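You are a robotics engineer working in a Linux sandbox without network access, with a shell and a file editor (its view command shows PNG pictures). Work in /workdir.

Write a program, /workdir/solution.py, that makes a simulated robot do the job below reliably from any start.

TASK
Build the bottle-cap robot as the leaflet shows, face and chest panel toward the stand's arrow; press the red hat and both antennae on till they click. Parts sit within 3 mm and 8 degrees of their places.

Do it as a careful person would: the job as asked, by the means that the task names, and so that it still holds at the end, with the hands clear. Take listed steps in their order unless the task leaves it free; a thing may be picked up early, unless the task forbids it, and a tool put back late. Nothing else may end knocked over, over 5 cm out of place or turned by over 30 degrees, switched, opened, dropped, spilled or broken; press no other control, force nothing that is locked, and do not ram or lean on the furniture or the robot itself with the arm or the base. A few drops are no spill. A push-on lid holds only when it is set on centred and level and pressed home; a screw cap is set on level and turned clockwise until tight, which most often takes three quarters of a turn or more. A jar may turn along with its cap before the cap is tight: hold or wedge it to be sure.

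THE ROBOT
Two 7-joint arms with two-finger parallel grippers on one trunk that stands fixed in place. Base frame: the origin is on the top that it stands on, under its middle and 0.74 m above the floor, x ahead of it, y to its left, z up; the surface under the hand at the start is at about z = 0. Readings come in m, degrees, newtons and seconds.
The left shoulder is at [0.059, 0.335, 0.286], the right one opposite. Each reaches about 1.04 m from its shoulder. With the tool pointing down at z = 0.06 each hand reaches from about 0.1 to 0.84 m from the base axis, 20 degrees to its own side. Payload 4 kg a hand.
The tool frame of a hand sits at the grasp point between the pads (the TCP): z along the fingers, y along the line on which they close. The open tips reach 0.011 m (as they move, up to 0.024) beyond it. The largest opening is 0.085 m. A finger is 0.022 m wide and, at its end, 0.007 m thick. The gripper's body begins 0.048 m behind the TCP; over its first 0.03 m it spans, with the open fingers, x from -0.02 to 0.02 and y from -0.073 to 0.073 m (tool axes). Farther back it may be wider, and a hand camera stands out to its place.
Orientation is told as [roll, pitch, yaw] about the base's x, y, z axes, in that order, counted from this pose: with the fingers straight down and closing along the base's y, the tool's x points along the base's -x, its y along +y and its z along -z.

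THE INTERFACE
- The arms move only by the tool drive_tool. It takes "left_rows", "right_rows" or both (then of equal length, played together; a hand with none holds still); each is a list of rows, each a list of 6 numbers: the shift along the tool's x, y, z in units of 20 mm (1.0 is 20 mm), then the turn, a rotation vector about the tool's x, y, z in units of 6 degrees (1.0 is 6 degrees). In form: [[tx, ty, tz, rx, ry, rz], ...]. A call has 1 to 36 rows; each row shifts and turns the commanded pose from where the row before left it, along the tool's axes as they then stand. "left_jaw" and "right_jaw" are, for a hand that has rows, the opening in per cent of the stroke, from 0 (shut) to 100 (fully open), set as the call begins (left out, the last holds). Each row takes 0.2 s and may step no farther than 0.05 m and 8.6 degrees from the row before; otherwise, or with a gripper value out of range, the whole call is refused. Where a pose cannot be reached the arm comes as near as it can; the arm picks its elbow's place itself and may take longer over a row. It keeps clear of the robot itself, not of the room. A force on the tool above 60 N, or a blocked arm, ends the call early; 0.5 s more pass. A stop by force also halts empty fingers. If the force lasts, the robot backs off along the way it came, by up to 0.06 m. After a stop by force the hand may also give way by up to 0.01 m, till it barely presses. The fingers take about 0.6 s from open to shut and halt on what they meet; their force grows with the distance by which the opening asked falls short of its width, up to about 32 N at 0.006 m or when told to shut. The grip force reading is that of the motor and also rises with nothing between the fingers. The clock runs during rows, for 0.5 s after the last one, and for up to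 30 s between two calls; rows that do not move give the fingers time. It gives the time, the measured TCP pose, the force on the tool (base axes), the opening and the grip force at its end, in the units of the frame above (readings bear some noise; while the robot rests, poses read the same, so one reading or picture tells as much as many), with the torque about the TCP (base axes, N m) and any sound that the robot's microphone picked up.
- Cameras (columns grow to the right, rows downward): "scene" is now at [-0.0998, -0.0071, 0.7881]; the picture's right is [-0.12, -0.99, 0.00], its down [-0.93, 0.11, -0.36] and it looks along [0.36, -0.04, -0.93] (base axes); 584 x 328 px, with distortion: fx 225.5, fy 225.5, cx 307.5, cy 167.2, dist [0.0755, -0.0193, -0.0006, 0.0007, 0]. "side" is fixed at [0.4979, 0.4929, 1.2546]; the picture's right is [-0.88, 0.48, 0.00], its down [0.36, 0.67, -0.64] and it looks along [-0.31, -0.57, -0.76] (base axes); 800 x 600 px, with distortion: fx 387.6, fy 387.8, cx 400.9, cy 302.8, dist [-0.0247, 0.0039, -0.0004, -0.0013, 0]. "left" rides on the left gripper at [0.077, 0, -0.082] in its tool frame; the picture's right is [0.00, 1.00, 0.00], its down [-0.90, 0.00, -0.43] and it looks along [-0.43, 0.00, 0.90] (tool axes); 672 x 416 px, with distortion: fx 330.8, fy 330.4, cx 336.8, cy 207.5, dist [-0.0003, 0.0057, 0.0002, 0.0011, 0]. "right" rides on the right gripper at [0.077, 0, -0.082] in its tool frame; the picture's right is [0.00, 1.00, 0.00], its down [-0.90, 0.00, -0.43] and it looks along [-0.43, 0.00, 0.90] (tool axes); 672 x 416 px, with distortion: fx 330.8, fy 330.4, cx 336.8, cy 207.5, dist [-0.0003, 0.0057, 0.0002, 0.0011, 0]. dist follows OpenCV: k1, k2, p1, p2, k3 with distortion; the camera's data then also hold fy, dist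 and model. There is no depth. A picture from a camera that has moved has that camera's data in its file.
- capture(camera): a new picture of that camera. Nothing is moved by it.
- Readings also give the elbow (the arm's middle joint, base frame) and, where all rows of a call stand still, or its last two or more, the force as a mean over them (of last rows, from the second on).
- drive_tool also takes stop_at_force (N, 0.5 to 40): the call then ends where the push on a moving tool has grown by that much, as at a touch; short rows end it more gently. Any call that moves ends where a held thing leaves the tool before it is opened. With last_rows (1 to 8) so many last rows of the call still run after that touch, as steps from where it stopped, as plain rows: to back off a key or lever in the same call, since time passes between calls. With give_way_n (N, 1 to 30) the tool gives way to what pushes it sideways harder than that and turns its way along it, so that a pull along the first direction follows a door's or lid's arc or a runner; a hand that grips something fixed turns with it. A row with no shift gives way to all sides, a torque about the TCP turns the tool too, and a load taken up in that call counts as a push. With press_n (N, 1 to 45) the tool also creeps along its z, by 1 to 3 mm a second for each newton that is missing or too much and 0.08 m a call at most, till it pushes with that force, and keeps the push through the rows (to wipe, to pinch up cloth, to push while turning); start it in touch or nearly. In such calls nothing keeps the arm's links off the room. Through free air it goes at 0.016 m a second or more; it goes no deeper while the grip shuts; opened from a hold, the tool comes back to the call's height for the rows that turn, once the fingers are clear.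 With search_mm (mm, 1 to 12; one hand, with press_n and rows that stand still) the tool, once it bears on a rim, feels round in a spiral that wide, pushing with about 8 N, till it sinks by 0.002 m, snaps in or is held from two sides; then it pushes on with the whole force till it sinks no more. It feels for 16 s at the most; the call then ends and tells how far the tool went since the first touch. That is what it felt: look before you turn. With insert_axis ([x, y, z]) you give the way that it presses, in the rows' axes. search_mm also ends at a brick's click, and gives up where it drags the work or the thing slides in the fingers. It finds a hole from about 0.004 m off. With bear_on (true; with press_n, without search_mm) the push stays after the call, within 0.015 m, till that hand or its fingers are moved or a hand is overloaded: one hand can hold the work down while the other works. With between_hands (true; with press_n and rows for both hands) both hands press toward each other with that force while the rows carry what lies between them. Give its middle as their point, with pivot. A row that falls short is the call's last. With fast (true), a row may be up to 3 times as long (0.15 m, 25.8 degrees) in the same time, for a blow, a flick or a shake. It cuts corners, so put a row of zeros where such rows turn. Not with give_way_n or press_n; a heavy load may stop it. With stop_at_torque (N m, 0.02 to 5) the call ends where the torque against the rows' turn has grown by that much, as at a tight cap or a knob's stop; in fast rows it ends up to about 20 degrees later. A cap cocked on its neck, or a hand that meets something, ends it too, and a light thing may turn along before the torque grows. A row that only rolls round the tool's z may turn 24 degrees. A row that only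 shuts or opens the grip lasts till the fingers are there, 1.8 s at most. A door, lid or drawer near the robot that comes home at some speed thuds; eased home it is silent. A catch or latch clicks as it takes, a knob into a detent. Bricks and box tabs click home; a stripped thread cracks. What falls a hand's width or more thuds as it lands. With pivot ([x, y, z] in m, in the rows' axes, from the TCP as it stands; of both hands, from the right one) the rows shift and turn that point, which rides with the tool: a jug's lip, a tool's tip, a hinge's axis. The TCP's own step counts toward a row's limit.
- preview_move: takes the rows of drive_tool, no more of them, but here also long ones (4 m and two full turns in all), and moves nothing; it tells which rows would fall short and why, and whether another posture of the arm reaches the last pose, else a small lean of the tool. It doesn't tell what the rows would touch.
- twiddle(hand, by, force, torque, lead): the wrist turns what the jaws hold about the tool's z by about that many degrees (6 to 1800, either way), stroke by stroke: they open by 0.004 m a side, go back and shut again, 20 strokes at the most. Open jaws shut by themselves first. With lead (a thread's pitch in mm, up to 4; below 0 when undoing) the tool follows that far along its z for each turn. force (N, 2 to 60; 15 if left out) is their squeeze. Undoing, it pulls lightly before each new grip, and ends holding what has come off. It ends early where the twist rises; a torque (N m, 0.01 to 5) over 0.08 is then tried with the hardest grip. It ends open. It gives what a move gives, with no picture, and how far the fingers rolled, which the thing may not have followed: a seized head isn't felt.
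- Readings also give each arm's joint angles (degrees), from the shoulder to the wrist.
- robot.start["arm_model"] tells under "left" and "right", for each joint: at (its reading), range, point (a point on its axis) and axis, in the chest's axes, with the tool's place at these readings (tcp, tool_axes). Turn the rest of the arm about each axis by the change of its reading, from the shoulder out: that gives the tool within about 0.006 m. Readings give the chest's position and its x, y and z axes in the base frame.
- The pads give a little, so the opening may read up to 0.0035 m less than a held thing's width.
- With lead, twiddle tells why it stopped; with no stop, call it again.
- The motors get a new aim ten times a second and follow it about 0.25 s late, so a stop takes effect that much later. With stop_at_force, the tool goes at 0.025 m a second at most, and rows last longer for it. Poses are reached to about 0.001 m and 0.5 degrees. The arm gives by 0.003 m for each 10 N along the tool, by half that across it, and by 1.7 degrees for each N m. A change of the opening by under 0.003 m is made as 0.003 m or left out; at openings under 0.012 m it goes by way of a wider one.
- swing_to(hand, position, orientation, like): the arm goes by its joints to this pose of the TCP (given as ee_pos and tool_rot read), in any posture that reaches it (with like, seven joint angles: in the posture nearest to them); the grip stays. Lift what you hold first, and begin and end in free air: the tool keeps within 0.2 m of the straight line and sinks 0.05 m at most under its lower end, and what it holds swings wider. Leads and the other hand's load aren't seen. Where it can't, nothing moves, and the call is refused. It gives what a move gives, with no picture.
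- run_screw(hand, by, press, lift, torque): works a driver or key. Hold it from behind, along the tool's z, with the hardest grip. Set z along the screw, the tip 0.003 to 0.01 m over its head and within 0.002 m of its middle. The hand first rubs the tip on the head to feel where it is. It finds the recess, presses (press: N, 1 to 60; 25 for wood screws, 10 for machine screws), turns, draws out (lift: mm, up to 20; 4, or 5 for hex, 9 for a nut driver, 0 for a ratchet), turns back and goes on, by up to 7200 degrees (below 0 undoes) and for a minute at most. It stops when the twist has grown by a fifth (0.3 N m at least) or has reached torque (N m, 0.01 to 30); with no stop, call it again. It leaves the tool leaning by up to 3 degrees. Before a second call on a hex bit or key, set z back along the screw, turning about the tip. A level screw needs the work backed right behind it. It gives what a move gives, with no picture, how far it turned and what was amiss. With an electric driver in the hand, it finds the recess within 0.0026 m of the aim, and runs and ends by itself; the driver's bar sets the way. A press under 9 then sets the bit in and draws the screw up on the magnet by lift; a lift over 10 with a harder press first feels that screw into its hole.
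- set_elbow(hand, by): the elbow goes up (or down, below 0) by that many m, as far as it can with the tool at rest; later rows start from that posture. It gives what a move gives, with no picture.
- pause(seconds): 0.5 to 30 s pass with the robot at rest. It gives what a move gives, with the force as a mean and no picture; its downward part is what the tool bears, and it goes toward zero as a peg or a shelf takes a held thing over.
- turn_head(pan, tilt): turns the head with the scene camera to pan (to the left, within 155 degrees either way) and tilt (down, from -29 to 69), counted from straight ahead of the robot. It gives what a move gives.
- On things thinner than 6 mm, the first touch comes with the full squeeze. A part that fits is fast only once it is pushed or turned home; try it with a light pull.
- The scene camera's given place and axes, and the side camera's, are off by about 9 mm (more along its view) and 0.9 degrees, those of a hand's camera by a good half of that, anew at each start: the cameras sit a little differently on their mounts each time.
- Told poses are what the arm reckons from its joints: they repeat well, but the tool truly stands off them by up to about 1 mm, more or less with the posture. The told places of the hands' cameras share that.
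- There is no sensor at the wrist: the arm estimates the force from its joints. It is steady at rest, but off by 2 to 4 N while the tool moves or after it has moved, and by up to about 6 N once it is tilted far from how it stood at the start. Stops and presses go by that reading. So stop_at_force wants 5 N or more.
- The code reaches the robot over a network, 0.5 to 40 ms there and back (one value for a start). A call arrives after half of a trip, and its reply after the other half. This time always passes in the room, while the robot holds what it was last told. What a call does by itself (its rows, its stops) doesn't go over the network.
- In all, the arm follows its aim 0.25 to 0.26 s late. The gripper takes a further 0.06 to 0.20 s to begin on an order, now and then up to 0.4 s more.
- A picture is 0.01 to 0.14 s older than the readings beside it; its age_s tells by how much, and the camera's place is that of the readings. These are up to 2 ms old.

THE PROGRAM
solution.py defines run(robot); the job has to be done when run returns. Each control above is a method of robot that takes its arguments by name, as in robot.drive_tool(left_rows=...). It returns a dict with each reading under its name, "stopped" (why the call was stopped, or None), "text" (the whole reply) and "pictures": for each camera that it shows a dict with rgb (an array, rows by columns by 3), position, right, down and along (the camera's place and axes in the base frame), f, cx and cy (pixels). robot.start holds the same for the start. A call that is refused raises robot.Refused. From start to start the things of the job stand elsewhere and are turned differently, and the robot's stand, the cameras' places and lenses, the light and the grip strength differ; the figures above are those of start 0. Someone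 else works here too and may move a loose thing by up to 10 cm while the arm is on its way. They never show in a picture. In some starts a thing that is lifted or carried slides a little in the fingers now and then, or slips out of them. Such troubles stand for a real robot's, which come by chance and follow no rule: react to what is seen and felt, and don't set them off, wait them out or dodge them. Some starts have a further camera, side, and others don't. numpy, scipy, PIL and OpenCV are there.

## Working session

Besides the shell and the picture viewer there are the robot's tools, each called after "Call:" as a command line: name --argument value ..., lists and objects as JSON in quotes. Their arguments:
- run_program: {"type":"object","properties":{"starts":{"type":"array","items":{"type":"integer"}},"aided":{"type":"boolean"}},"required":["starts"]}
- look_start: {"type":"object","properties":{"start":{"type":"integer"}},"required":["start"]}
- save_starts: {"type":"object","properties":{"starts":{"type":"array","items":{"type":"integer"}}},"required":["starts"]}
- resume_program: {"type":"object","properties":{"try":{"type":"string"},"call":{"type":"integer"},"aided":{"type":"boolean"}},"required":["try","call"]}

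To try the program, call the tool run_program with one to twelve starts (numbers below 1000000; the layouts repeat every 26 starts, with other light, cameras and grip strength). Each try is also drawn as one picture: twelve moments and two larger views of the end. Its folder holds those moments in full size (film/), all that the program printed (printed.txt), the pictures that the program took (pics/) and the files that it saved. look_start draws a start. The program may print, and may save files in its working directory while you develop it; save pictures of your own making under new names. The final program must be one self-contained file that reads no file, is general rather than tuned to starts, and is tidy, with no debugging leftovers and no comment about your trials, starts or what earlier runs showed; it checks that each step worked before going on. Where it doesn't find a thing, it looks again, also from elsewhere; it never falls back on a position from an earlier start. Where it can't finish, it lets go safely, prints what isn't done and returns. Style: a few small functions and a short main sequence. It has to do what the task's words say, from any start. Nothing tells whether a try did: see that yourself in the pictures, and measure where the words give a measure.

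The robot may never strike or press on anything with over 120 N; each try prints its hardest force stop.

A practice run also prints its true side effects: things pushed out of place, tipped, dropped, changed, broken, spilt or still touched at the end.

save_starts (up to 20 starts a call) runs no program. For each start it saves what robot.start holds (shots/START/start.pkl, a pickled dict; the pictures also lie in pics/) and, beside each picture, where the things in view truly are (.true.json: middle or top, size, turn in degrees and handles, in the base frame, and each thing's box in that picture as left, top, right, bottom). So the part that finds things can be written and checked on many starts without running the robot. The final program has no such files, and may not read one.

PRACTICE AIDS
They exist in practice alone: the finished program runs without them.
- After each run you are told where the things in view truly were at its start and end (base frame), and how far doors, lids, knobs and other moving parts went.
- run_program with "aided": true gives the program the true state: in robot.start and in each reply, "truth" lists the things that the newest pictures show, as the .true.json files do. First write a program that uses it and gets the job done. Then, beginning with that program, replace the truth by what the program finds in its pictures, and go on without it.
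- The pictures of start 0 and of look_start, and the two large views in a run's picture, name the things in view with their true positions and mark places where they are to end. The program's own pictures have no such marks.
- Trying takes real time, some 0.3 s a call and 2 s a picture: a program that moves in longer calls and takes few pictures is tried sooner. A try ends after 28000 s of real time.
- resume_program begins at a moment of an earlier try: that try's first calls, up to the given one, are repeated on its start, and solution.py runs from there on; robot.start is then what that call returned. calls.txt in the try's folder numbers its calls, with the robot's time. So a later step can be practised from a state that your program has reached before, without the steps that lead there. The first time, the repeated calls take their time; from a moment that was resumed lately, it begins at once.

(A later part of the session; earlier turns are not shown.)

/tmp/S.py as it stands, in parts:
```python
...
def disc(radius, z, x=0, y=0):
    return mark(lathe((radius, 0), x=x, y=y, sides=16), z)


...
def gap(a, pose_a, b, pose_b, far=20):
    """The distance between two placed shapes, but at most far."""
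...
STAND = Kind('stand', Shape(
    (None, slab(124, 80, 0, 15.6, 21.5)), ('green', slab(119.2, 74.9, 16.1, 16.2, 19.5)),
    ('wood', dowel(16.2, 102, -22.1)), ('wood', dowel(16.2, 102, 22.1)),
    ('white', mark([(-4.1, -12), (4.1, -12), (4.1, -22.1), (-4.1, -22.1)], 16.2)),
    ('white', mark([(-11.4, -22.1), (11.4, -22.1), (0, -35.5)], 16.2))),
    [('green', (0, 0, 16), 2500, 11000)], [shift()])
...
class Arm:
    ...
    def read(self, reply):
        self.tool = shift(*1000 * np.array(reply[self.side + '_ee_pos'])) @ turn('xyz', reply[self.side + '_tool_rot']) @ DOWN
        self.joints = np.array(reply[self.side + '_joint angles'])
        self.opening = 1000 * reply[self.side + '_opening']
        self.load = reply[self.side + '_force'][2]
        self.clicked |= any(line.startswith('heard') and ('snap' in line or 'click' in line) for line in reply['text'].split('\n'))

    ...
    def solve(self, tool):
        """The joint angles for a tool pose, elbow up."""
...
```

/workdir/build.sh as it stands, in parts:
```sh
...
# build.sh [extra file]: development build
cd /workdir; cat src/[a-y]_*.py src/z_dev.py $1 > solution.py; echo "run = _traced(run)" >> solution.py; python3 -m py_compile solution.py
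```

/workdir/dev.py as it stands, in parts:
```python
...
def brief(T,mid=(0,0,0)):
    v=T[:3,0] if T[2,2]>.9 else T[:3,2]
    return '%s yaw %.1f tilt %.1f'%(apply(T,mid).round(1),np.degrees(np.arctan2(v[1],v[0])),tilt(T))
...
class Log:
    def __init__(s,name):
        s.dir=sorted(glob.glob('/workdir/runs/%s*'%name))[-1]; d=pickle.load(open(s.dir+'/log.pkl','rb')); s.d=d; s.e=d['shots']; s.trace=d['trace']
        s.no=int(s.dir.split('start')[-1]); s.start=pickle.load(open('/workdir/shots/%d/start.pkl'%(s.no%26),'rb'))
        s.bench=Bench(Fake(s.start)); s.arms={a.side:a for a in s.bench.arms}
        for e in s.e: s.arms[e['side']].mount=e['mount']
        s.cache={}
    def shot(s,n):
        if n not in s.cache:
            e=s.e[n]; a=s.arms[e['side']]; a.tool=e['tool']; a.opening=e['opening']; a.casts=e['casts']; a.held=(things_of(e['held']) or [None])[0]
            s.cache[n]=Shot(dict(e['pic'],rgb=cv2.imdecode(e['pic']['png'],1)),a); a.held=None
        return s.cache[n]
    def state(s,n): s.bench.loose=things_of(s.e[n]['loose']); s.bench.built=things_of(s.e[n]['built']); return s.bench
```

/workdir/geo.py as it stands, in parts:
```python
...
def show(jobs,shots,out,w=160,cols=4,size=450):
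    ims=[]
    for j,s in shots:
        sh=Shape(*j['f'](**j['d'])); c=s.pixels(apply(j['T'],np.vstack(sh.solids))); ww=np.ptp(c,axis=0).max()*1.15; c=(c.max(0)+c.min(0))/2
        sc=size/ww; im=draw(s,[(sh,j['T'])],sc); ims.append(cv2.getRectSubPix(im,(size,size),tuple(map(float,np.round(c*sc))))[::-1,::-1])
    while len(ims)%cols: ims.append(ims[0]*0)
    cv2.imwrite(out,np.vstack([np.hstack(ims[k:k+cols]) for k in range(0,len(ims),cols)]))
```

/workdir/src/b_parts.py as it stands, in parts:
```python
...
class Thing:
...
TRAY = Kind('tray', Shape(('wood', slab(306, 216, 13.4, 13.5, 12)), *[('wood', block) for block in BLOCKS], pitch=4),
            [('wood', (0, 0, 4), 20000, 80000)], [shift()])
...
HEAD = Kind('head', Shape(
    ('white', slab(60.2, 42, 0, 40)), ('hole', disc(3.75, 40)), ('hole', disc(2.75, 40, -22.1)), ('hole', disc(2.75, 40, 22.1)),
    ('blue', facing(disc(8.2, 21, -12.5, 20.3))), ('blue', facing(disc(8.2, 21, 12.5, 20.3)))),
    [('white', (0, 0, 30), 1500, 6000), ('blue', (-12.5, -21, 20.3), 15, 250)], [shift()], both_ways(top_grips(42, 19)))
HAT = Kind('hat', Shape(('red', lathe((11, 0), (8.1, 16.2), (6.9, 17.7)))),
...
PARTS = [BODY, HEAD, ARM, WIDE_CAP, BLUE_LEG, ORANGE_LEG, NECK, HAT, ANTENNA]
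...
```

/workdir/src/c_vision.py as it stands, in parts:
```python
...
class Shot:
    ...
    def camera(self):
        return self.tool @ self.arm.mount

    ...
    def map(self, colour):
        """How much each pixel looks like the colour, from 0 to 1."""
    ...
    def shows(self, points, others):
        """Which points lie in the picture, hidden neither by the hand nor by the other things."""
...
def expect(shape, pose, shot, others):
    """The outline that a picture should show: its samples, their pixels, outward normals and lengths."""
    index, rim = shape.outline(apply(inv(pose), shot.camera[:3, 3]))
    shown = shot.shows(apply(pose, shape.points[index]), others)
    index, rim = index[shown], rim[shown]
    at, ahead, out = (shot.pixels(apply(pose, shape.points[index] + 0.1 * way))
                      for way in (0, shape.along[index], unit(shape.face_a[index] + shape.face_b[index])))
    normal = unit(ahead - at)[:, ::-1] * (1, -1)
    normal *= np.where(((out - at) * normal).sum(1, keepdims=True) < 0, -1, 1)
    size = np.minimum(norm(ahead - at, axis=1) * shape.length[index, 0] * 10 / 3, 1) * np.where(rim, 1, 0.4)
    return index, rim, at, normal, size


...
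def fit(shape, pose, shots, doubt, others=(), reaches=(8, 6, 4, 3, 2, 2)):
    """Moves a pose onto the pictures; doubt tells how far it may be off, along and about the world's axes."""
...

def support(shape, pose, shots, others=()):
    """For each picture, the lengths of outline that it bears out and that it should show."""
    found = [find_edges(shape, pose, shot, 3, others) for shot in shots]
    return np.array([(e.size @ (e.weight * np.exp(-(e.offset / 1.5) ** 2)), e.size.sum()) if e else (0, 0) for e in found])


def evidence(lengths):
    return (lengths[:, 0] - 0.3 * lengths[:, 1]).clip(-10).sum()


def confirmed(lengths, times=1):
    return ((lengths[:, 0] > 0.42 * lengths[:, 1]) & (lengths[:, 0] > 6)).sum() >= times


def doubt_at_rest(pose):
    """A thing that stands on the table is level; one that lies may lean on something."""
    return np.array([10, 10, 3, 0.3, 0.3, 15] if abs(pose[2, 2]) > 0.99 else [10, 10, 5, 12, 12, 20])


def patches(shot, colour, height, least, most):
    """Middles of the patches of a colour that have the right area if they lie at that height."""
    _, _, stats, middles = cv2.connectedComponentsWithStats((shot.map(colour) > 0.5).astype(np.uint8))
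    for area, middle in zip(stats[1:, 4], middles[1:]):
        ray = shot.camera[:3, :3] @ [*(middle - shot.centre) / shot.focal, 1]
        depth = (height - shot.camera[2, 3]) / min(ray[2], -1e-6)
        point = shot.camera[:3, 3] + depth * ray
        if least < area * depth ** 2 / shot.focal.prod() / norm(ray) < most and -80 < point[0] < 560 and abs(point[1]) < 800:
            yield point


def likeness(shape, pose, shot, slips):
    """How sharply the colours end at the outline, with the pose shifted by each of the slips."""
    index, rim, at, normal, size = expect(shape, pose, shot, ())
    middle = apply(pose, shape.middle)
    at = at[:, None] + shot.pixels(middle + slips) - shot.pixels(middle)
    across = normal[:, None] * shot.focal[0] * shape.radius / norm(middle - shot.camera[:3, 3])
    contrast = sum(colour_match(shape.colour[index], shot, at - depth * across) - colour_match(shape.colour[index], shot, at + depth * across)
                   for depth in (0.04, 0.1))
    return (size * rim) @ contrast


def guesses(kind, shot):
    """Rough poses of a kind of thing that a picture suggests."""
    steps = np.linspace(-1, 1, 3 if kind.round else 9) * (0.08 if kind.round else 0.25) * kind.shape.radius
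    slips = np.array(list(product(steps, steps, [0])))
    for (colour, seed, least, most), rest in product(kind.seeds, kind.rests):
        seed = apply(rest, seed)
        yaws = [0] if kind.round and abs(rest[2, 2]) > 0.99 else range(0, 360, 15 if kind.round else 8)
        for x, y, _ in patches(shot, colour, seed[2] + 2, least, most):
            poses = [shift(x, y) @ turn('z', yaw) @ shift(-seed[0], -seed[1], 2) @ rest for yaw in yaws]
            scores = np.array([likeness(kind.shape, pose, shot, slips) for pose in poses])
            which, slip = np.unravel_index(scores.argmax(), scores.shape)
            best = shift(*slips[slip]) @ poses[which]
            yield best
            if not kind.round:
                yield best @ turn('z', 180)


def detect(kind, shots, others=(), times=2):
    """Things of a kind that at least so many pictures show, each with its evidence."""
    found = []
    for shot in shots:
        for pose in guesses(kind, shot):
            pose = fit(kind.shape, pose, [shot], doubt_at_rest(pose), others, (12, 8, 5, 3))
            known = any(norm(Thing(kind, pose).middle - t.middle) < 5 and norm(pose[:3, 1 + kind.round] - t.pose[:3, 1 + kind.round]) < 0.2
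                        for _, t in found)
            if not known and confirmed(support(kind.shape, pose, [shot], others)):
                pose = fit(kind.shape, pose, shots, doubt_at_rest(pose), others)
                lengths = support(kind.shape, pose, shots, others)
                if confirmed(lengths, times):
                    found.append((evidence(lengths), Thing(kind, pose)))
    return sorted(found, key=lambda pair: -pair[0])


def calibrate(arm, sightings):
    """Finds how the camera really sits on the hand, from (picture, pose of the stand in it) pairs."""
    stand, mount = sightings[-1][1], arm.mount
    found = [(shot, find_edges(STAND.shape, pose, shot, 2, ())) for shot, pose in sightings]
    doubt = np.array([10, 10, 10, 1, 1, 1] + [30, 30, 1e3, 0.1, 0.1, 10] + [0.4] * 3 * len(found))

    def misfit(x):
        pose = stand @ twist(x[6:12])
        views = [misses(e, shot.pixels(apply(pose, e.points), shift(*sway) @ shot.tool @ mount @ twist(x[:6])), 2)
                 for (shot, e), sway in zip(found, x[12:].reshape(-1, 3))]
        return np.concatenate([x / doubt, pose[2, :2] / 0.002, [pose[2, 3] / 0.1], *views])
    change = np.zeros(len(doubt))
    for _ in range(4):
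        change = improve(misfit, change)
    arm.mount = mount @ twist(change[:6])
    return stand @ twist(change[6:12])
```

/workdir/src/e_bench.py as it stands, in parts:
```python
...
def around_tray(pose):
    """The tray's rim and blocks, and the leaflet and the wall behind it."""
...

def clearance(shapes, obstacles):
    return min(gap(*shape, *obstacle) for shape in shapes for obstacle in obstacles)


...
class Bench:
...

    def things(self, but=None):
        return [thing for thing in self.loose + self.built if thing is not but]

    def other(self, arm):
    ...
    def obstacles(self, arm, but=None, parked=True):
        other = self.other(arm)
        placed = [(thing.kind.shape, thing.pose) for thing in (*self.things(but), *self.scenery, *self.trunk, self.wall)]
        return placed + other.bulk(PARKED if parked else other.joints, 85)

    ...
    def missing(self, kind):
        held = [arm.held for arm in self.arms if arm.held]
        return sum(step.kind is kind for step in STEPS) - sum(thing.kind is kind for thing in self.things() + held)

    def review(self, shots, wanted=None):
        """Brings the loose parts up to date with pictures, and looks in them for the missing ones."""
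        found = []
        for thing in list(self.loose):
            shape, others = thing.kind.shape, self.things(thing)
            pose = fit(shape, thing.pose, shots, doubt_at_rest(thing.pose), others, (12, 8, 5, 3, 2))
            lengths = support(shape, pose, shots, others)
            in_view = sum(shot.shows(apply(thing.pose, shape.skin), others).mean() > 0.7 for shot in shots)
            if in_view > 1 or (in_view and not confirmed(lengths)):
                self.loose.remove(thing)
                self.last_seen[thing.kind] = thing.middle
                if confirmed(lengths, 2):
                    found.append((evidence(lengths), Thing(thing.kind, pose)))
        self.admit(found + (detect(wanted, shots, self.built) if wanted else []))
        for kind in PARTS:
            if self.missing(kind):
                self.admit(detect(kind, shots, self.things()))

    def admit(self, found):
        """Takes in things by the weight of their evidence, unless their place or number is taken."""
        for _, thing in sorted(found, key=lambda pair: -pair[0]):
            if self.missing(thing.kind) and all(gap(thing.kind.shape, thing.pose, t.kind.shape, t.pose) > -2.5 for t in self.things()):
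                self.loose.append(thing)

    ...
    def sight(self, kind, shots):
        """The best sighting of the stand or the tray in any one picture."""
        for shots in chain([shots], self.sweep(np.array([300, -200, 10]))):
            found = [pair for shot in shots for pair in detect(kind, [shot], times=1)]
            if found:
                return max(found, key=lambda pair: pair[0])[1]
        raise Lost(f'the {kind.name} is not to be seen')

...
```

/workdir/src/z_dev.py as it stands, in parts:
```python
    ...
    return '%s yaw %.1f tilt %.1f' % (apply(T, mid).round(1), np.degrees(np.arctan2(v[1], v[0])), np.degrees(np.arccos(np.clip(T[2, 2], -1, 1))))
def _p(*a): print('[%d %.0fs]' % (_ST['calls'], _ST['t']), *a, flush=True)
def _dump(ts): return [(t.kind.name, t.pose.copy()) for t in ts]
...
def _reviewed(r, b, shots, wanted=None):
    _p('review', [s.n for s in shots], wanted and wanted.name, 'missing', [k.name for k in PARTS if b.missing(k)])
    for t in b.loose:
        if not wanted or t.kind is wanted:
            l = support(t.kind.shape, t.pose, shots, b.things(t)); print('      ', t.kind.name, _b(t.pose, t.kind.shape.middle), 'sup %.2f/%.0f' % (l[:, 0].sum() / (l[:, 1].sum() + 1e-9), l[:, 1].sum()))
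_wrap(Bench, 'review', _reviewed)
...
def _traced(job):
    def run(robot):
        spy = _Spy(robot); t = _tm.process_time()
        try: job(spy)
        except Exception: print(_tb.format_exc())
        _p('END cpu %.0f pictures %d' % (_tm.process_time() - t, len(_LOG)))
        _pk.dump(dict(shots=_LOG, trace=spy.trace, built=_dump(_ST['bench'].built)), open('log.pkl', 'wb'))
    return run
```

View /workdir/v/a.png

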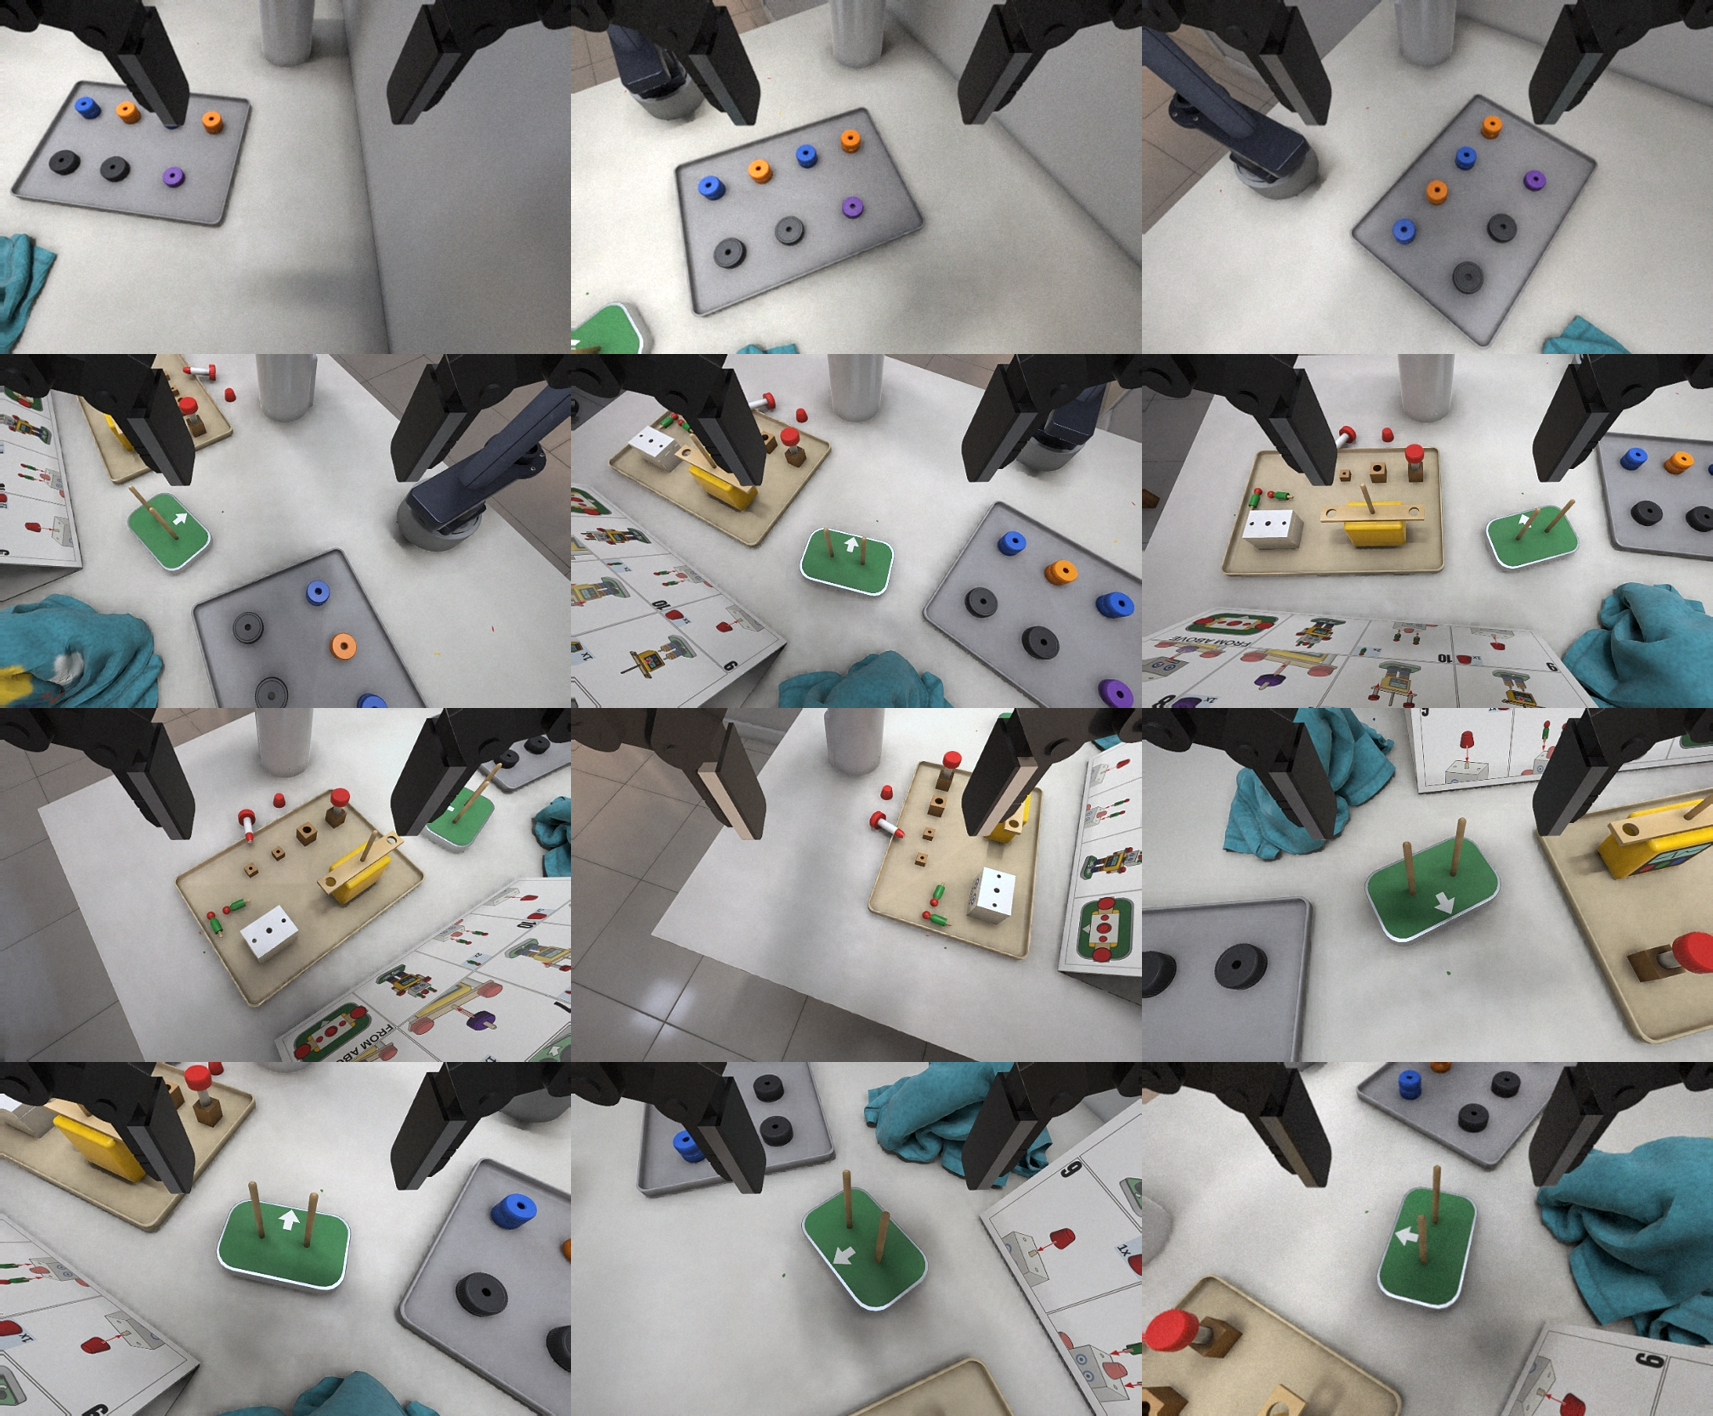

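```bash
cd /workdir && python3 - <<'EOF'
p='src/c_vision.py'; s=open(p).read()
a=s.index('def support'); b=s.index('def doubt_at_rest')
s=s[:a]+'''def support(shape, pose, shots, others=()):
    """For each picture, the lengths of outline that it bears out, give or take a pixel or two, and that it should show."""
    lengths = np.zeros((len(shots), 2))
    for row, edges in zip(lengths, (find_edges(shape, pose, shot, 4, others) for shot in shots)):
        if edges:
            pull = edges.normal.T * edges.weight * edges.size * np.exp(-(edges.offset / 3) ** 2)
            rest = edges.offset - edges.normal @ np.linalg.solve(pull @ edges.normal + 2 * np.eye(2), pull @ edges.offset)
            row[:] = edges.size @ (edges.weight * np.exp(-(rest / 1.5) ** 2)), edges.size.sum()
    return lengths


def evidence(lengths):
    return (lengths[:, 0] - 0.35 * lengths[:, 1]).sum()


def confirmed(lengths, times=1):
    return ((lengths[:, 0] > 0.45 * lengths[:, 1]) & (lengths[:, 0] > 6)).sum() >= times and evidence(lengths) > 0


'''+s[b:]
a=s.index('def detect'); b=s.index('def calibrate')
s=s[:a]+'''def alike(a, b):
    axis = 2 if a.kind.round else 1
    return norm(a.middle - b.middle) < 6 and norm(a.pose[:3, axis] - b.pose[:3, axis]) < 0.25


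def detect(kind, shots, others=(), times=2):
    """Things of a kind that at least so many pictures show, each with its evidence."""
    found, tried = [], []
    for shot in shots:
        for pose in guesses(kind, shot):
            guess = Thing(kind, fit(kind.shape, pose, [shot], doubt_at_rest(pose), others, (12, 8, 5, 3)))
            if confirmed(support(kind.shape, guess.pose, [shot], others)) and not any(alike(guess, thing) for thing in tried):
                thing = Thing(kind, fit(kind.shape, guess.pose, shots, doubt_at_rest(pose), others))
                lengths = support(kind.shape, thing.pose, shots, others)
                tried.append(thing)
                if confirmed(lengths, times):
                    found.append((evidence(lengths), thing))
    return sorted(found, key=lambda pair: -pair[0])


'''+s[b:]
s=s.replace('''    """The outline that a picture should show: its samples, their pixels, outward normals and lengths."""
''','''    """The outline that a picture should show: its samples, their pixels, outward normals and lengths."""
''')
open(p,'w').write(s)
p='src/b_parts.py'; s=open(p).read()
s=s.replace("('hole', disc(3.75, 40)), ('hole', disc(2.75, 40, -22.1)), ('hole', disc(2.75, 40, 22.1))","('black', disc(3.75, 40)), ('black', disc(2.75, 40, -22.1)), ('black', disc(2.75, 40, 22.1))")
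s=s.replace("[('white', (0, 0, 30), 1500, 6000), ('blue', (-12.5, -21, 20.3), 15, 250)]","[('white', (0, 0, 30), 1500, 6000), ('black', (0, 0, 40), 22, 70)]")
open(p,'w').write(s)
p='src/e_bench.py'; s=open(p).read()
s=s.replace('''    def things(self, but=None):
        return [thing for thing in self.loose + self.built if thing is not but]
''','''    def things(self, but=None):
        return [thing for thing in self.loose + self.built + self.scenery + self.trunk if thing is not but]
''')
s=s.replace("for thing in (*self.things(but), *self.scenery, *self.trunk, self.wall)]","for thing in (*self.things(but), self.wall)]")
s=s.replace("detect(wanted, shots, self.built) if wanted","detect(wanted, shots, [t for t in self.things() if t.kind is not wanted]) if wanted")
s=s.replace("""            if self.missing(thing.kind) and all(gap(thing.kind.shape, thing.pose, t.kind.shape, t.pose) > -2.5 for t in self.things()):
""","""            if self.missing(thing.kind) and all(apart(thing, other) for other in self.loose + self.built):
""")
s=s.replace('''def clearance(''','''def apart(a, b):
    return norm(a.middle - b.middle) > 10 and gap(a.kind.shape, a.pose, b.kind.shape, b.pose) > -3


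def clearance(''',1)
open(p,'w').write(s)
EOF
cat > t5.py <<'EOF'
from dev import *
import cProfile,pstats
for name in sys.argv[1:]:
    L=Log(name); b=L.state(17); shots=[L.shot(n) for n in range(18)]; b.loose=[]
    tr=b.sight(TRAY,shots).pose; b.scenery=around_tray(fit(TRAY.shape,tr,shots,doubt_at_rest(tr))); print(name,'tray',brief(b.scenery[0].pose))
    pr=cProfile.Profile(); pr.enable()
    for k in PARTS:
        t=time.time(); d=detect(k,shots,b.things()); b.admit(d); print(k.name,round(time.time()-t,1))
        for e,x in d[:7]:
            l=support(k.shape,x.pose,shots,b.things(x) if x in b.loose else b.scenery+b.trunk); print('   ','*' if x in b.loose else ' ',round(e),brief(x.pose,k.shape.middle),'%.2f'%(l[:,0].sum()/l[:,1].sum()))
    pr.disable()
pstats.Stats(pr).sort_stats('tottime').print_stats(9)
EOF
python3 t5.py 009_start21 009_start23 | cut -c1-130
```

```text
009_start21 tray [ 287.6 -460.7    0. ] yaw -89.2 tilt 0.0
body 3.9
    * 145 [ 333.3 -398.1   62.7] yaw -88.8 tilt 0.2 0.42
      79 [ 330.8 -401.2   63.7] yaw -88.9 tilt 0.5 0.39
      43 [ 331.4 -400.5   64.3] yaw 91.1 tilt 0.4 0.37
      41 [ 333.7 -409.7   62.6] yaw -89.1 tilt 0.3 0.37
      36 [ 333.6 -397.9   62.7] yaw 91.0 tilt 0.1 0.37
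head 14.5
    * 181 [ 336.1 -544.9   18.2] yaw -89.5 tilt 0.5 0.79
      164 [ 336.1 -544.9   18.2] yaw 90.4 tilt 0.5 0.66
arm 4.2
    * 85 [ 168.7 -476.2   12.5] yaw 155.7 tilt 100.0 0.73
      84 [ 168.7 -476.2   12.6] yaw 155.6 tilt 100.1 0.73
      84 [ 168.7 -476.1   12.4] yaw 155.7 tilt 99.7 0.72
      68 [ 169.1 -475.1   13.8] yaw 158.9 tilt 103.5 0.65
    * 59 [ 229.4 -346.1   29.9] yaw -1.4 tilt 0.0 0.52
      40 [ 169.9 -472.1   16.9] yaw 166.1 tilt 109.9 0.52
      25 [ 228.6 -352.4   34.3] yaw 3.2 tilt 0.0 0.42
wide cap 8.6
    * 155 [307.6   0.2   7.7] yaw 6.8 tilt 0.1 0.59
    * 70 [319.4  79.9   8.9] yaw -3.4 tilt 0.0 0.52
      58 [309.1  -3.5   4.1] yaw 7.1 tilt 0.0 0.44
      50 [307.4  -0.3   9.3] yaw 149.4 tilt 126.4 0.44
      44 [309.9  -2.8  12.7] yaw 85.7 tilt 130.8 0.43
      39 [306.2   0.5   7.8] yaw -43.7 tilt 72.4 0.41
      26 [310.   -3.3  13. ] yaw 126.4 tilt 94.6 0.40
blue leg piece 2.9
    * 122 [210.1   8.7  11.6] yaw 7.1 tilt 0.0 0.61
      116 [207.7   9.4  13.6] yaw 6.3 tilt 0.1 0.60
      79 [212.9   5.3  13.3] yaw 4.2 tilt 0.0 0.52
      73 [209.1   9.   14.4] yaw -43.2 tilt 102.0 0.52
      71 [208.1   9.9  13.7] yaw 134.9 tilt 86.3 0.53
      67 [207.7   9.2  13.8] yaw -29.2 tilt 76.0 0.49
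      37 [211.9   9.3  14.3] yaw -80.3 tilt 93.4 0.44
orange leg piece 5.7
    * 87 [220.4  78.5  14.6] yaw 5.3 tilt 0.0 0.60
      87 [216.4  79.3  12.9] yaw -3.2 tilt 0.1 0.60
      58 [216.5  80.7  12.4] yaw -44.5 tilt 88.2 0.52
      55 [218.1  80.3  13.2] yaw 132.2 tilt 76.9 0.54
    * 53 [243.2 217.2  13.4] yaw -3.8 tilt 0.0 0.87
      33 [220.1  78.8  12.4] yaw -133.2 tilt 86.3 0.46
      32 [217.8  78.5  11.2] yaw -146.0 tilt 91.0 0.46
neck cap 0.8
    * 48 [335.2 168.1   7.8] yaw -3.4 tilt 0.0 0.70
      35 [335.8 167.8   9.1] yaw 145.6 tilt 127.6 0.68
      17 [336.8 171.4  13.9] yaw -126.8 tilt 110.4 0.52
      15 [336.6 163.6  12.9] yaw -93.9 tilt 70.8 0.47
hat 2.2
    * 56 [ 141.3 -397.7    4.2] yaw -0.8 tilt 0.0 0.89
      56 [ 141.3 -397.7    4.1] yaw -1.7 tilt 0.0 0.88
      56 [ 141.3 -397.7    4.1] yaw -2.4 tilt 0.0 0.88
      56 [ 141.3 -397.7    4.1] yaw -7.1 tilt 0.0 0.88
      56 [ 141.3 -397.7    4.1] yaw -7.8 tilt 0.0 0.88
      32 [ 141.2 -396.2    1.3] yaw 115.5 tilt 94.7 0.64
      30 [ 142.1 -398.2    0.2] yaw -20.0 tilt 103.7 0.63
antenna 2.8
    * 48 [ 276.8 -597.3    3.3] yaw 176.0 tilt 90.0 0.84
    * 48 [ 270.  -559.5    4.5] yaw -99.1 tilt 92.0 0.86
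      48 [ 276.8 -597.4    3.3] yaw 176.0 tilt 89.2 0.79
      48 [ 276.8 -597.4    3.2] yaw 175.9 tilt 90.2 0.80
      48 [ 270.1 -559.5    4.5] yaw -99.2 tilt 91.7 0.86
      47 [ 270.1 -559.5    4.6] yaw -99.0 tilt 91.6 0.85
      47 [ 276.8 -597.4    3.3] yaw 175.8 tilt 90.2 0.79
009_start23 tray [ 281.1 -461.2    0. ] yaw -90.1 tilt 0.0
body 4.3
    * 61 [ 328.  -400.9   67.4] yaw -90.4 tilt 0.4 0.39
head 11.4
    * 127 [ 328.6 -547.8   25.6] yaw -90.6 tilt 0.4 0.67
      111 [ 328.7 -547.8   25.6] yaw 89.3 tilt 0.3 0.59
arm 4.6
    * 56 [ 231.9 -346.9   37.1] yaw -6.0 tilt 0.1 0.48
    * 51 [ 179.4 -573.4   20.4] yaw 2.7 tilt 92.8 0.81
      50 [ 179.4 -573.4   20.4] yaw 2.9 tilt 93.0 0.80
      41 [ 225.6 -350.5   35. ] yaw -1.1 tilt 0.1 0.44
      40 [ 225.1 -347.3   34.5] yaw -15.0 tilt 0.1 0.44
wide cap 10.2
    * 126 [297.6  65.7  14.9] yaw -4.5 tilt 0.1 0.63
      106 [294.8  67.5  13.5] yaw 1.0 tilt 0.1 0.59
      97 [294.5  67.7  13.2] yaw -2.9 tilt 0.1 0.56
    * 95 [270.9  -8.6  12.3] yaw -4.3 tilt 0.0 0.51
      81 [270.3  -8.   11.3] yaw 4.2 tilt 0.0 0.48
      70 [274.  -11.5  14. ] yaw -4.0 tilt 0.0 0.46
      54 [299.6  68.1  13.3] yaw 2.5 tilt 0.0 0.47
blue leg piece 4.2
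    * 73 [218.2 149.6  17.4] yaw -9.2 tilt 0.0 0.87
      70 [218.  149.5  15.9] yaw 0.1 tilt 0.0 0.85
      38 [219.5 149.   19.1] yaw 128.5 tilt 92.0 0.68
    * 36 [179.5  18.2  20.3] yaw -5.6 tilt 0.0 0.42
      33 [218.7 147.9  19.3] yaw 114.1 tilt 91.0 0.62
      31 [173.9  18.6  14.8] yaw 144.0 tilt 90.1 0.43
      29 [218.4 148.3  18.2] yaw 170.5 tilt 93.9 0.60
orange leg piece 6.0
    * 59 [240.1 215.6  15.2] yaw 0.7 tilt 0.0 0.93
    * 58 [197.2  83.9  18. ] yaw 0.8 tilt 0.1 0.55
      32 [196.4  81.9  14.5] yaw -5.6 tilt 0.1 0.46
      29 [195.8  82.8  12.3] yaw -4.5 tilt 0.2 0.45
      27 [239.  216.   16.3] yaw 97.3 tilt 90.8 0.66
      27 [239.1 216.6  13.2] yaw 158.9 tilt 95.1 0.67
      27 [240.1 214.5  13.9] yaw -156.6 tilt 91.6 0.65
neck cap 0.8
    * 56 [324.4 152.6   9.2] yaw -0.7 tilt 0.0 0.72
      47 [324.7 152.2  11.3] yaw -22.2 tilt 46.7 0.66
      41 [323.3 149.7  15.8] yaw 68.7 tilt 118.8 0.70
      38 [321.9 153.8  10.8] yaw 119.5 tilt 107.2 0.68
      21 [329.4 154.   14.5] yaw -140.8 tilt 110.5 0.53
hat 1.9
    * 17 [ 275.  -435.    14.3] yaw -6.0 tilt 0.0 0.53
      16 [ 271.  -432.9   12.2] yaw 90.7 tilt 78.5 0.37
      7 [ 271.6 -442.5   11.9] yaw 1.4 tilt 0.0 0.32
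antenna 4.7
    * 50 [ 224.8 -485.8   11.2] yaw 156.7 tilt 89.9 0.69
      50 [ 224.7 -485.8   11.2] yaw 157.7 tilt 90.8 0.60
      45 [ 224.8 -486.1   11. ] yaw 160.0 tilt 92.7 0.57
    * 42 [ 137.9 -444.6    8. ] yaw -114.6 tilt 90.2 0.62
      42 [ 138.3 -444.6    8.2] yaw -116.8 tilt 92.1 0.62
      41 [ 139.  -445.     8.9] yaw -119.8 tilt 92.7 0.61
      40 [ 138.4 -445.     9. ] yaw -119.3 tilt 97.1 0.61
         21927347 function calls (21927215 primitive calls) in 48.907 seconds

   Ordered by: internal time
   List reduced from 215 to 9 due to restriction <9>

   ncalls  tottime  percall  cumtime  percall filename:lineno(function)
   114256    4.637    0.000    7.294    0.000 /tmp/S.py:136(hides)
  1214401    3.639    0.000    3.639    0.000 {method 'reduce' of 'numpy.ufunc' objects}
    37023    3.519    0.000   14.586    0.000 /tmp/S.py:371(shows)
  1035285    3.397    0.000    3.517    0.000 /tmp/S.py:49(apply)
   167328    3.074    0.000    3.074    0.000 {remap}
    64104    2.287    0.000    5.054    0.000 /tmp/S.py:397(colour_match)
   228513    2.255    0.000    2.255    0.000 {method 'reduceat' of 'numpy.ufunc' objects}
    37701    2.043    0.000    6.057    0.000 /tmp/S.py:494(<genexpr>)
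   253180    2.018    0.000    5.910    0.000 /tmp/S.py:353(pixels)
```

```bash
cd /workdir && python3 - <<'EOF'
p='src/c_vision.py'; s=open(p).read()
a=s.index('def patches'); b=s.index('def likeness')
s=s[:a]+'''def patches(shot, colour, height, least, most, others):
    """Middles of the patches of a colour that have the right area if they lie at that height."""
    _, _, stats, middles = cv2.connectedComponentsWithStats((shot.map(colour) > 0.5).astype(np.uint8))
    rays = np.c_[(middles[1:] - shot.centre) / shot.focal, np.ones(len(middles) - 1)] @ shot.camera[:3, :3].T
    depths = (height - shot.camera[2, 3]) / np.minimum(rays[:, 2], -1e-6)
    points = shot.camera[:3, 3] + depths[:, None] * rays
    areas = stats[1:, 4] * depths ** 2 / shot.focal.prod() / norm(rays, axis=1)
    points = points[(least < areas) & (areas < most) & (abs(points[:, :2] - (240, 0)) < (320, 800)).all(1)]
    return points[shot.shows(points, others)]


'''+s[b:]
s=s.replace("def guesses(kind, shot):","def guesses(kind, shot, others):").replace("patches(shot, colour, seed[2] + 2, least, most):","patches(shot, colour, seed[2] + 2, least, most, others):")
s=s.replace("""    found, tried = [], []
    for shot in shots:
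        for pose in guesses(kind, shot):
""","""    found, tried, plain = [], [], []
    for shot in shots:
        for pose in guesses(kind, shot, [*others, *plain]):
""")
s=s.replace("""                    found.append((evidence(lengths), thing))
    return sorted""","""                    found.append((evidence(lengths), thing))
                    plain += [thing] * (lengths[:, 0].sum() > 0.62 * lengths[:, 1].sum())
    return sorted""").replace("plain += [thing] * (lengths[:, 0].sum() > 0.62 * lengths[:, 1].sum())","if lengths[:, 0].sum() > 0.62 * lengths[:, 1].sum():\n                        plain.append(thing)")
open(p,'w').write(s)
p='src/z_dev.py'; s=open(p).read()
s=s.replace("built=_dump(_ST['bench'].built))","built=_dump(_ST['bench'].built), mounts={a.side: a.mount for a in _ST['bench'].arms}, scenery=[t.pose for t in _ST['bench'].scenery])")
s=s.replace("def _p(*a): print('[%d %.0fs]' % (_ST['calls'], _ST['t']), *a, flush=True)","_F = []\ndef _w(*a):\n    if not _F: _F.append(open('log.txt', 'w'))\n    print(*a, file=_F[0], flush=True)\ndef _p(*a): _w('[%d %.0fs #%d]' % (_ST['calls'], _ST['t'], len(_LOG)), *a)")
s=s.replace("print('      ', t.kind.name","_w('      ', t.kind.name").replace("print(_tb.format_exc())","_w(_tb.format_exc()); print('EXCEPTION')")
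open(p,'w').write(s)
p='dev.py'; s=open(p).read()
s=s.replace("        s.cache={}\n","""        s.cache={}
        if 'mounts' in d:
            for k,m in d['mounts'].items(): s.arms[k].mount=m
            if d['scenery']: s.bench.scenery=around_tray(d['scenery'][0])
        else:
            for k,r in (('right',range(8,13)),('left',range(13,18))): calibrate(s.arms[k],[(s.shot(n),detect(STAND,[s.shot(n)],times=1)[0][1].pose) for n in r])
""")
open(p,'w').write(s)
EOF
sed -i 's/for e,x in d\[:7\]/for e,x in d[:5]/; s/print_stats(9)/print_stats(0)/' t5.py; python3 t5.py 009_start21 009_start23 | cut -c1-130
```

```text
009_start21 tray [ 286.  -465.8    0. ] yaw -89.4 tilt 0.0
body 1.1
    * 494 [ 332.6 -403.8   67.8] yaw -89.8 tilt 0.2 0.62
      359 [ 332.9 -403.9   67.6] yaw 90.5 tilt 0.7 0.53
head 9.2
    * 134 [ 333.4 -550.3   23.6] yaw -90.6 tilt 0.4 0.71
      123 [ 333.4 -550.3   23.4] yaw 89.7 tilt 0.4 0.61
arm 0.9
    * 143 [ 229.4 -352.3   34.4] yaw -3.5 tilt 0.1 0.83
    * 64 [ 168.2 -481.8   19.4] yaw 155.5 tilt 101.7 0.76
wide cap 5.5
    * 368 [307.6  -3.   10.9] yaw 3.4 tilt 0.0 0.91
    * 196 [319.3  76.   11.8] yaw -4.6 tilt 0.0 0.84
      187 [307.9  -2.9  10.9] yaw 90.2 tilt 139.5 0.70
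      163 [308.4  -3.3  11.7] yaw 146.2 tilt 136.5 0.65
      117 [308.4  -3.1  10.3] yaw -48.1 tilt 54.8 0.53
blue leg piece 0.7
    * 227 [210.3   4.9  16.7] yaw 2.0 tilt 0.0 0.84
      104 [210.8   4.9  17.3] yaw -28.5 tilt 83.4 0.57
    * 70 [230.8 144.   16. ] yaw -1.3 tilt 0.0 0.86
      24 [232.  144.5  15.9] yaw 171.4 tilt 95.8 0.57
orange leg piece 2.0
    * 169 [220.5  75.   16.8] yaw -6.2 tilt 0.0 0.86
    * 56 [242.3 213.4  15.6] yaw 3.8 tilt 0.0 0.90
      47 [221.4  73.9  15.4] yaw 33.7 tilt 92.1 0.51
      41 [221.3  74.8  16.5] yaw 41.9 tilt 80.6 0.49
      30 [242.1 213.2  16.3] yaw -157.6 tilt 88.0 0.69
neck cap 0.8
    * 55 [334.5 164.1   9.9] yaw -2.2 tilt 0.0 0.75
      50 [334.5 164.2  10.3] yaw 153.5 tilt 146.2 0.81
      35 [333.6 159.8  16.9] yaw -97.7 tilt 68.5 0.62
      26 [336.8 166.3  15. ] yaw -132.4 tilt 112.0 0.61
hat 0.5
    * 53 [ 141.4 -403.7    9.2] yaw -1.0 tilt 0.0 0.93
      30 [ 140.5 -405.1    6.4] yaw -133.2 tilt 90.9 0.65
      30 [ 141.9 -405.2    6.6] yaw -112.3 tilt 88.5 0.66
antenna 0.7
    * 45 [ 274.  -602.5   10.1] yaw 175.9 tilt 91.4 0.81
      43 [ 274.1 -602.5   10.3] yaw 176.7 tilt 93.4 0.80
    * 38 [ 266.1 -564.8    7.3] yaw -97.7 tilt 87.3 0.76
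009_start23 tray [ 284.8 -465.6    0. ] yaw -90.3 tilt 0.0
body 3.2
    * 415 [ 331.3 -404.6   66.5] yaw -91.0 tilt 0.3 0.58
      310 [ 331.4 -404.5   66.5] yaw 89.1 tilt 0.7 0.52
      28 [ 334.2 -403.4   65.9] yaw 89.3 tilt 1.3 0.36
head 7.0
    * 140 [ 332.9 -551.4   23.7] yaw -90.7 tilt 0.2 0.70
      124 [ 332.9 -551.4   23.7] yaw 89.3 tilt 0.2 0.60
arm 1.1
    * 182 [ 227.9 -351.3   33.6] yaw 8.3 tilt 0.0 0.84
    * 52 [ 181.7 -577.4   17.8] yaw 3.2 tilt 93.3 0.81
wide cap 5.8
    * 277 [272.2  -3.7  11.7] yaw -0.6 tilt 0.0 0.80
    * 188 [296.6  72.5  12.4] yaw -6.5 tilt 0.1 0.79
      124 [272.   -3.   10.5] yaw -54.4 tilt 43.7 0.56
      122 [298.8  72.9  13.7] yaw 129.8 tilt 131.7 0.69
      120 [273.5  -2.    9. ] yaw -53.9 tilt 49.8 0.55
blue leg piece 1.3
    * 177 [177.8  24.2  14.4] yaw 17.6 tilt 0.1 0.72
      119 [176.4  20.   16.3] yaw -4.2 tilt 0.1 0.60
      94 [176.3  22.6  14.7] yaw 130.5 tilt 92.5 0.59
      69 [177.6  22.8  15.6] yaw 85.0 tilt 91.4 0.52
      43 [175.3  20.8  13.5] yaw -164.7 tilt 98.4 0.46
orange leg piece 1.2
    * 89 [197.5  87.5  16.3] yaw 12.4 tilt 0.1 0.67
      62 [ 228.2 -350.6   12.9] yaw 1.3 tilt 87.4 0.58
    * 57 [239.2 220.5  16.1] yaw 0.2 tilt 0.0 0.90
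      34 [197.9  86.4  18. ] yaw 116.8 tilt 84.8 0.50
      30 [196.2  87.4  14.1] yaw -179.1 tilt 101.8 0.48
neck cap 0.7
    * 57 [322.6 158.    9.8] yaw -1.2 tilt 0.0 0.70
      40 [323.8 158.1  11.2] yaw 152.6 tilt 131.4 0.65
      29 [328.8 156.7  14.5] yaw 123.6 tilt 103.1 0.57
      18 [325.5 160.1  14.6] yaw -126.7 tilt 107.2 0.49
hat 0.3
    * 64 [ 271.2 -442.3    8.9] yaw -2.2 tilt 0.0 0.89
      47 [ 271.3 -442.     9.3] yaw -68.9 tilt 88.0 0.56
antenna 1.6
    * 62 [ 228.8 -489.3    9.5] yaw 155.7 tilt 88.9 0.81
      60 [ 228.8 -489.3    9.5] yaw 156.1 tilt 89.3 0.79
    * 50 [ 139.4 -446.1    4.9] yaw -114.3 tilt 93.4 0.68
      49 [ 139.5 -446.2    5. ] yaw -114.5 tilt 94.1 0.68
      47 [ 138.9 -446.1    4.6] yaw -115.8 tilt 94.4 0.66
         8959419 function calls (8959320 primitive calls) in 22.847 seconds
```

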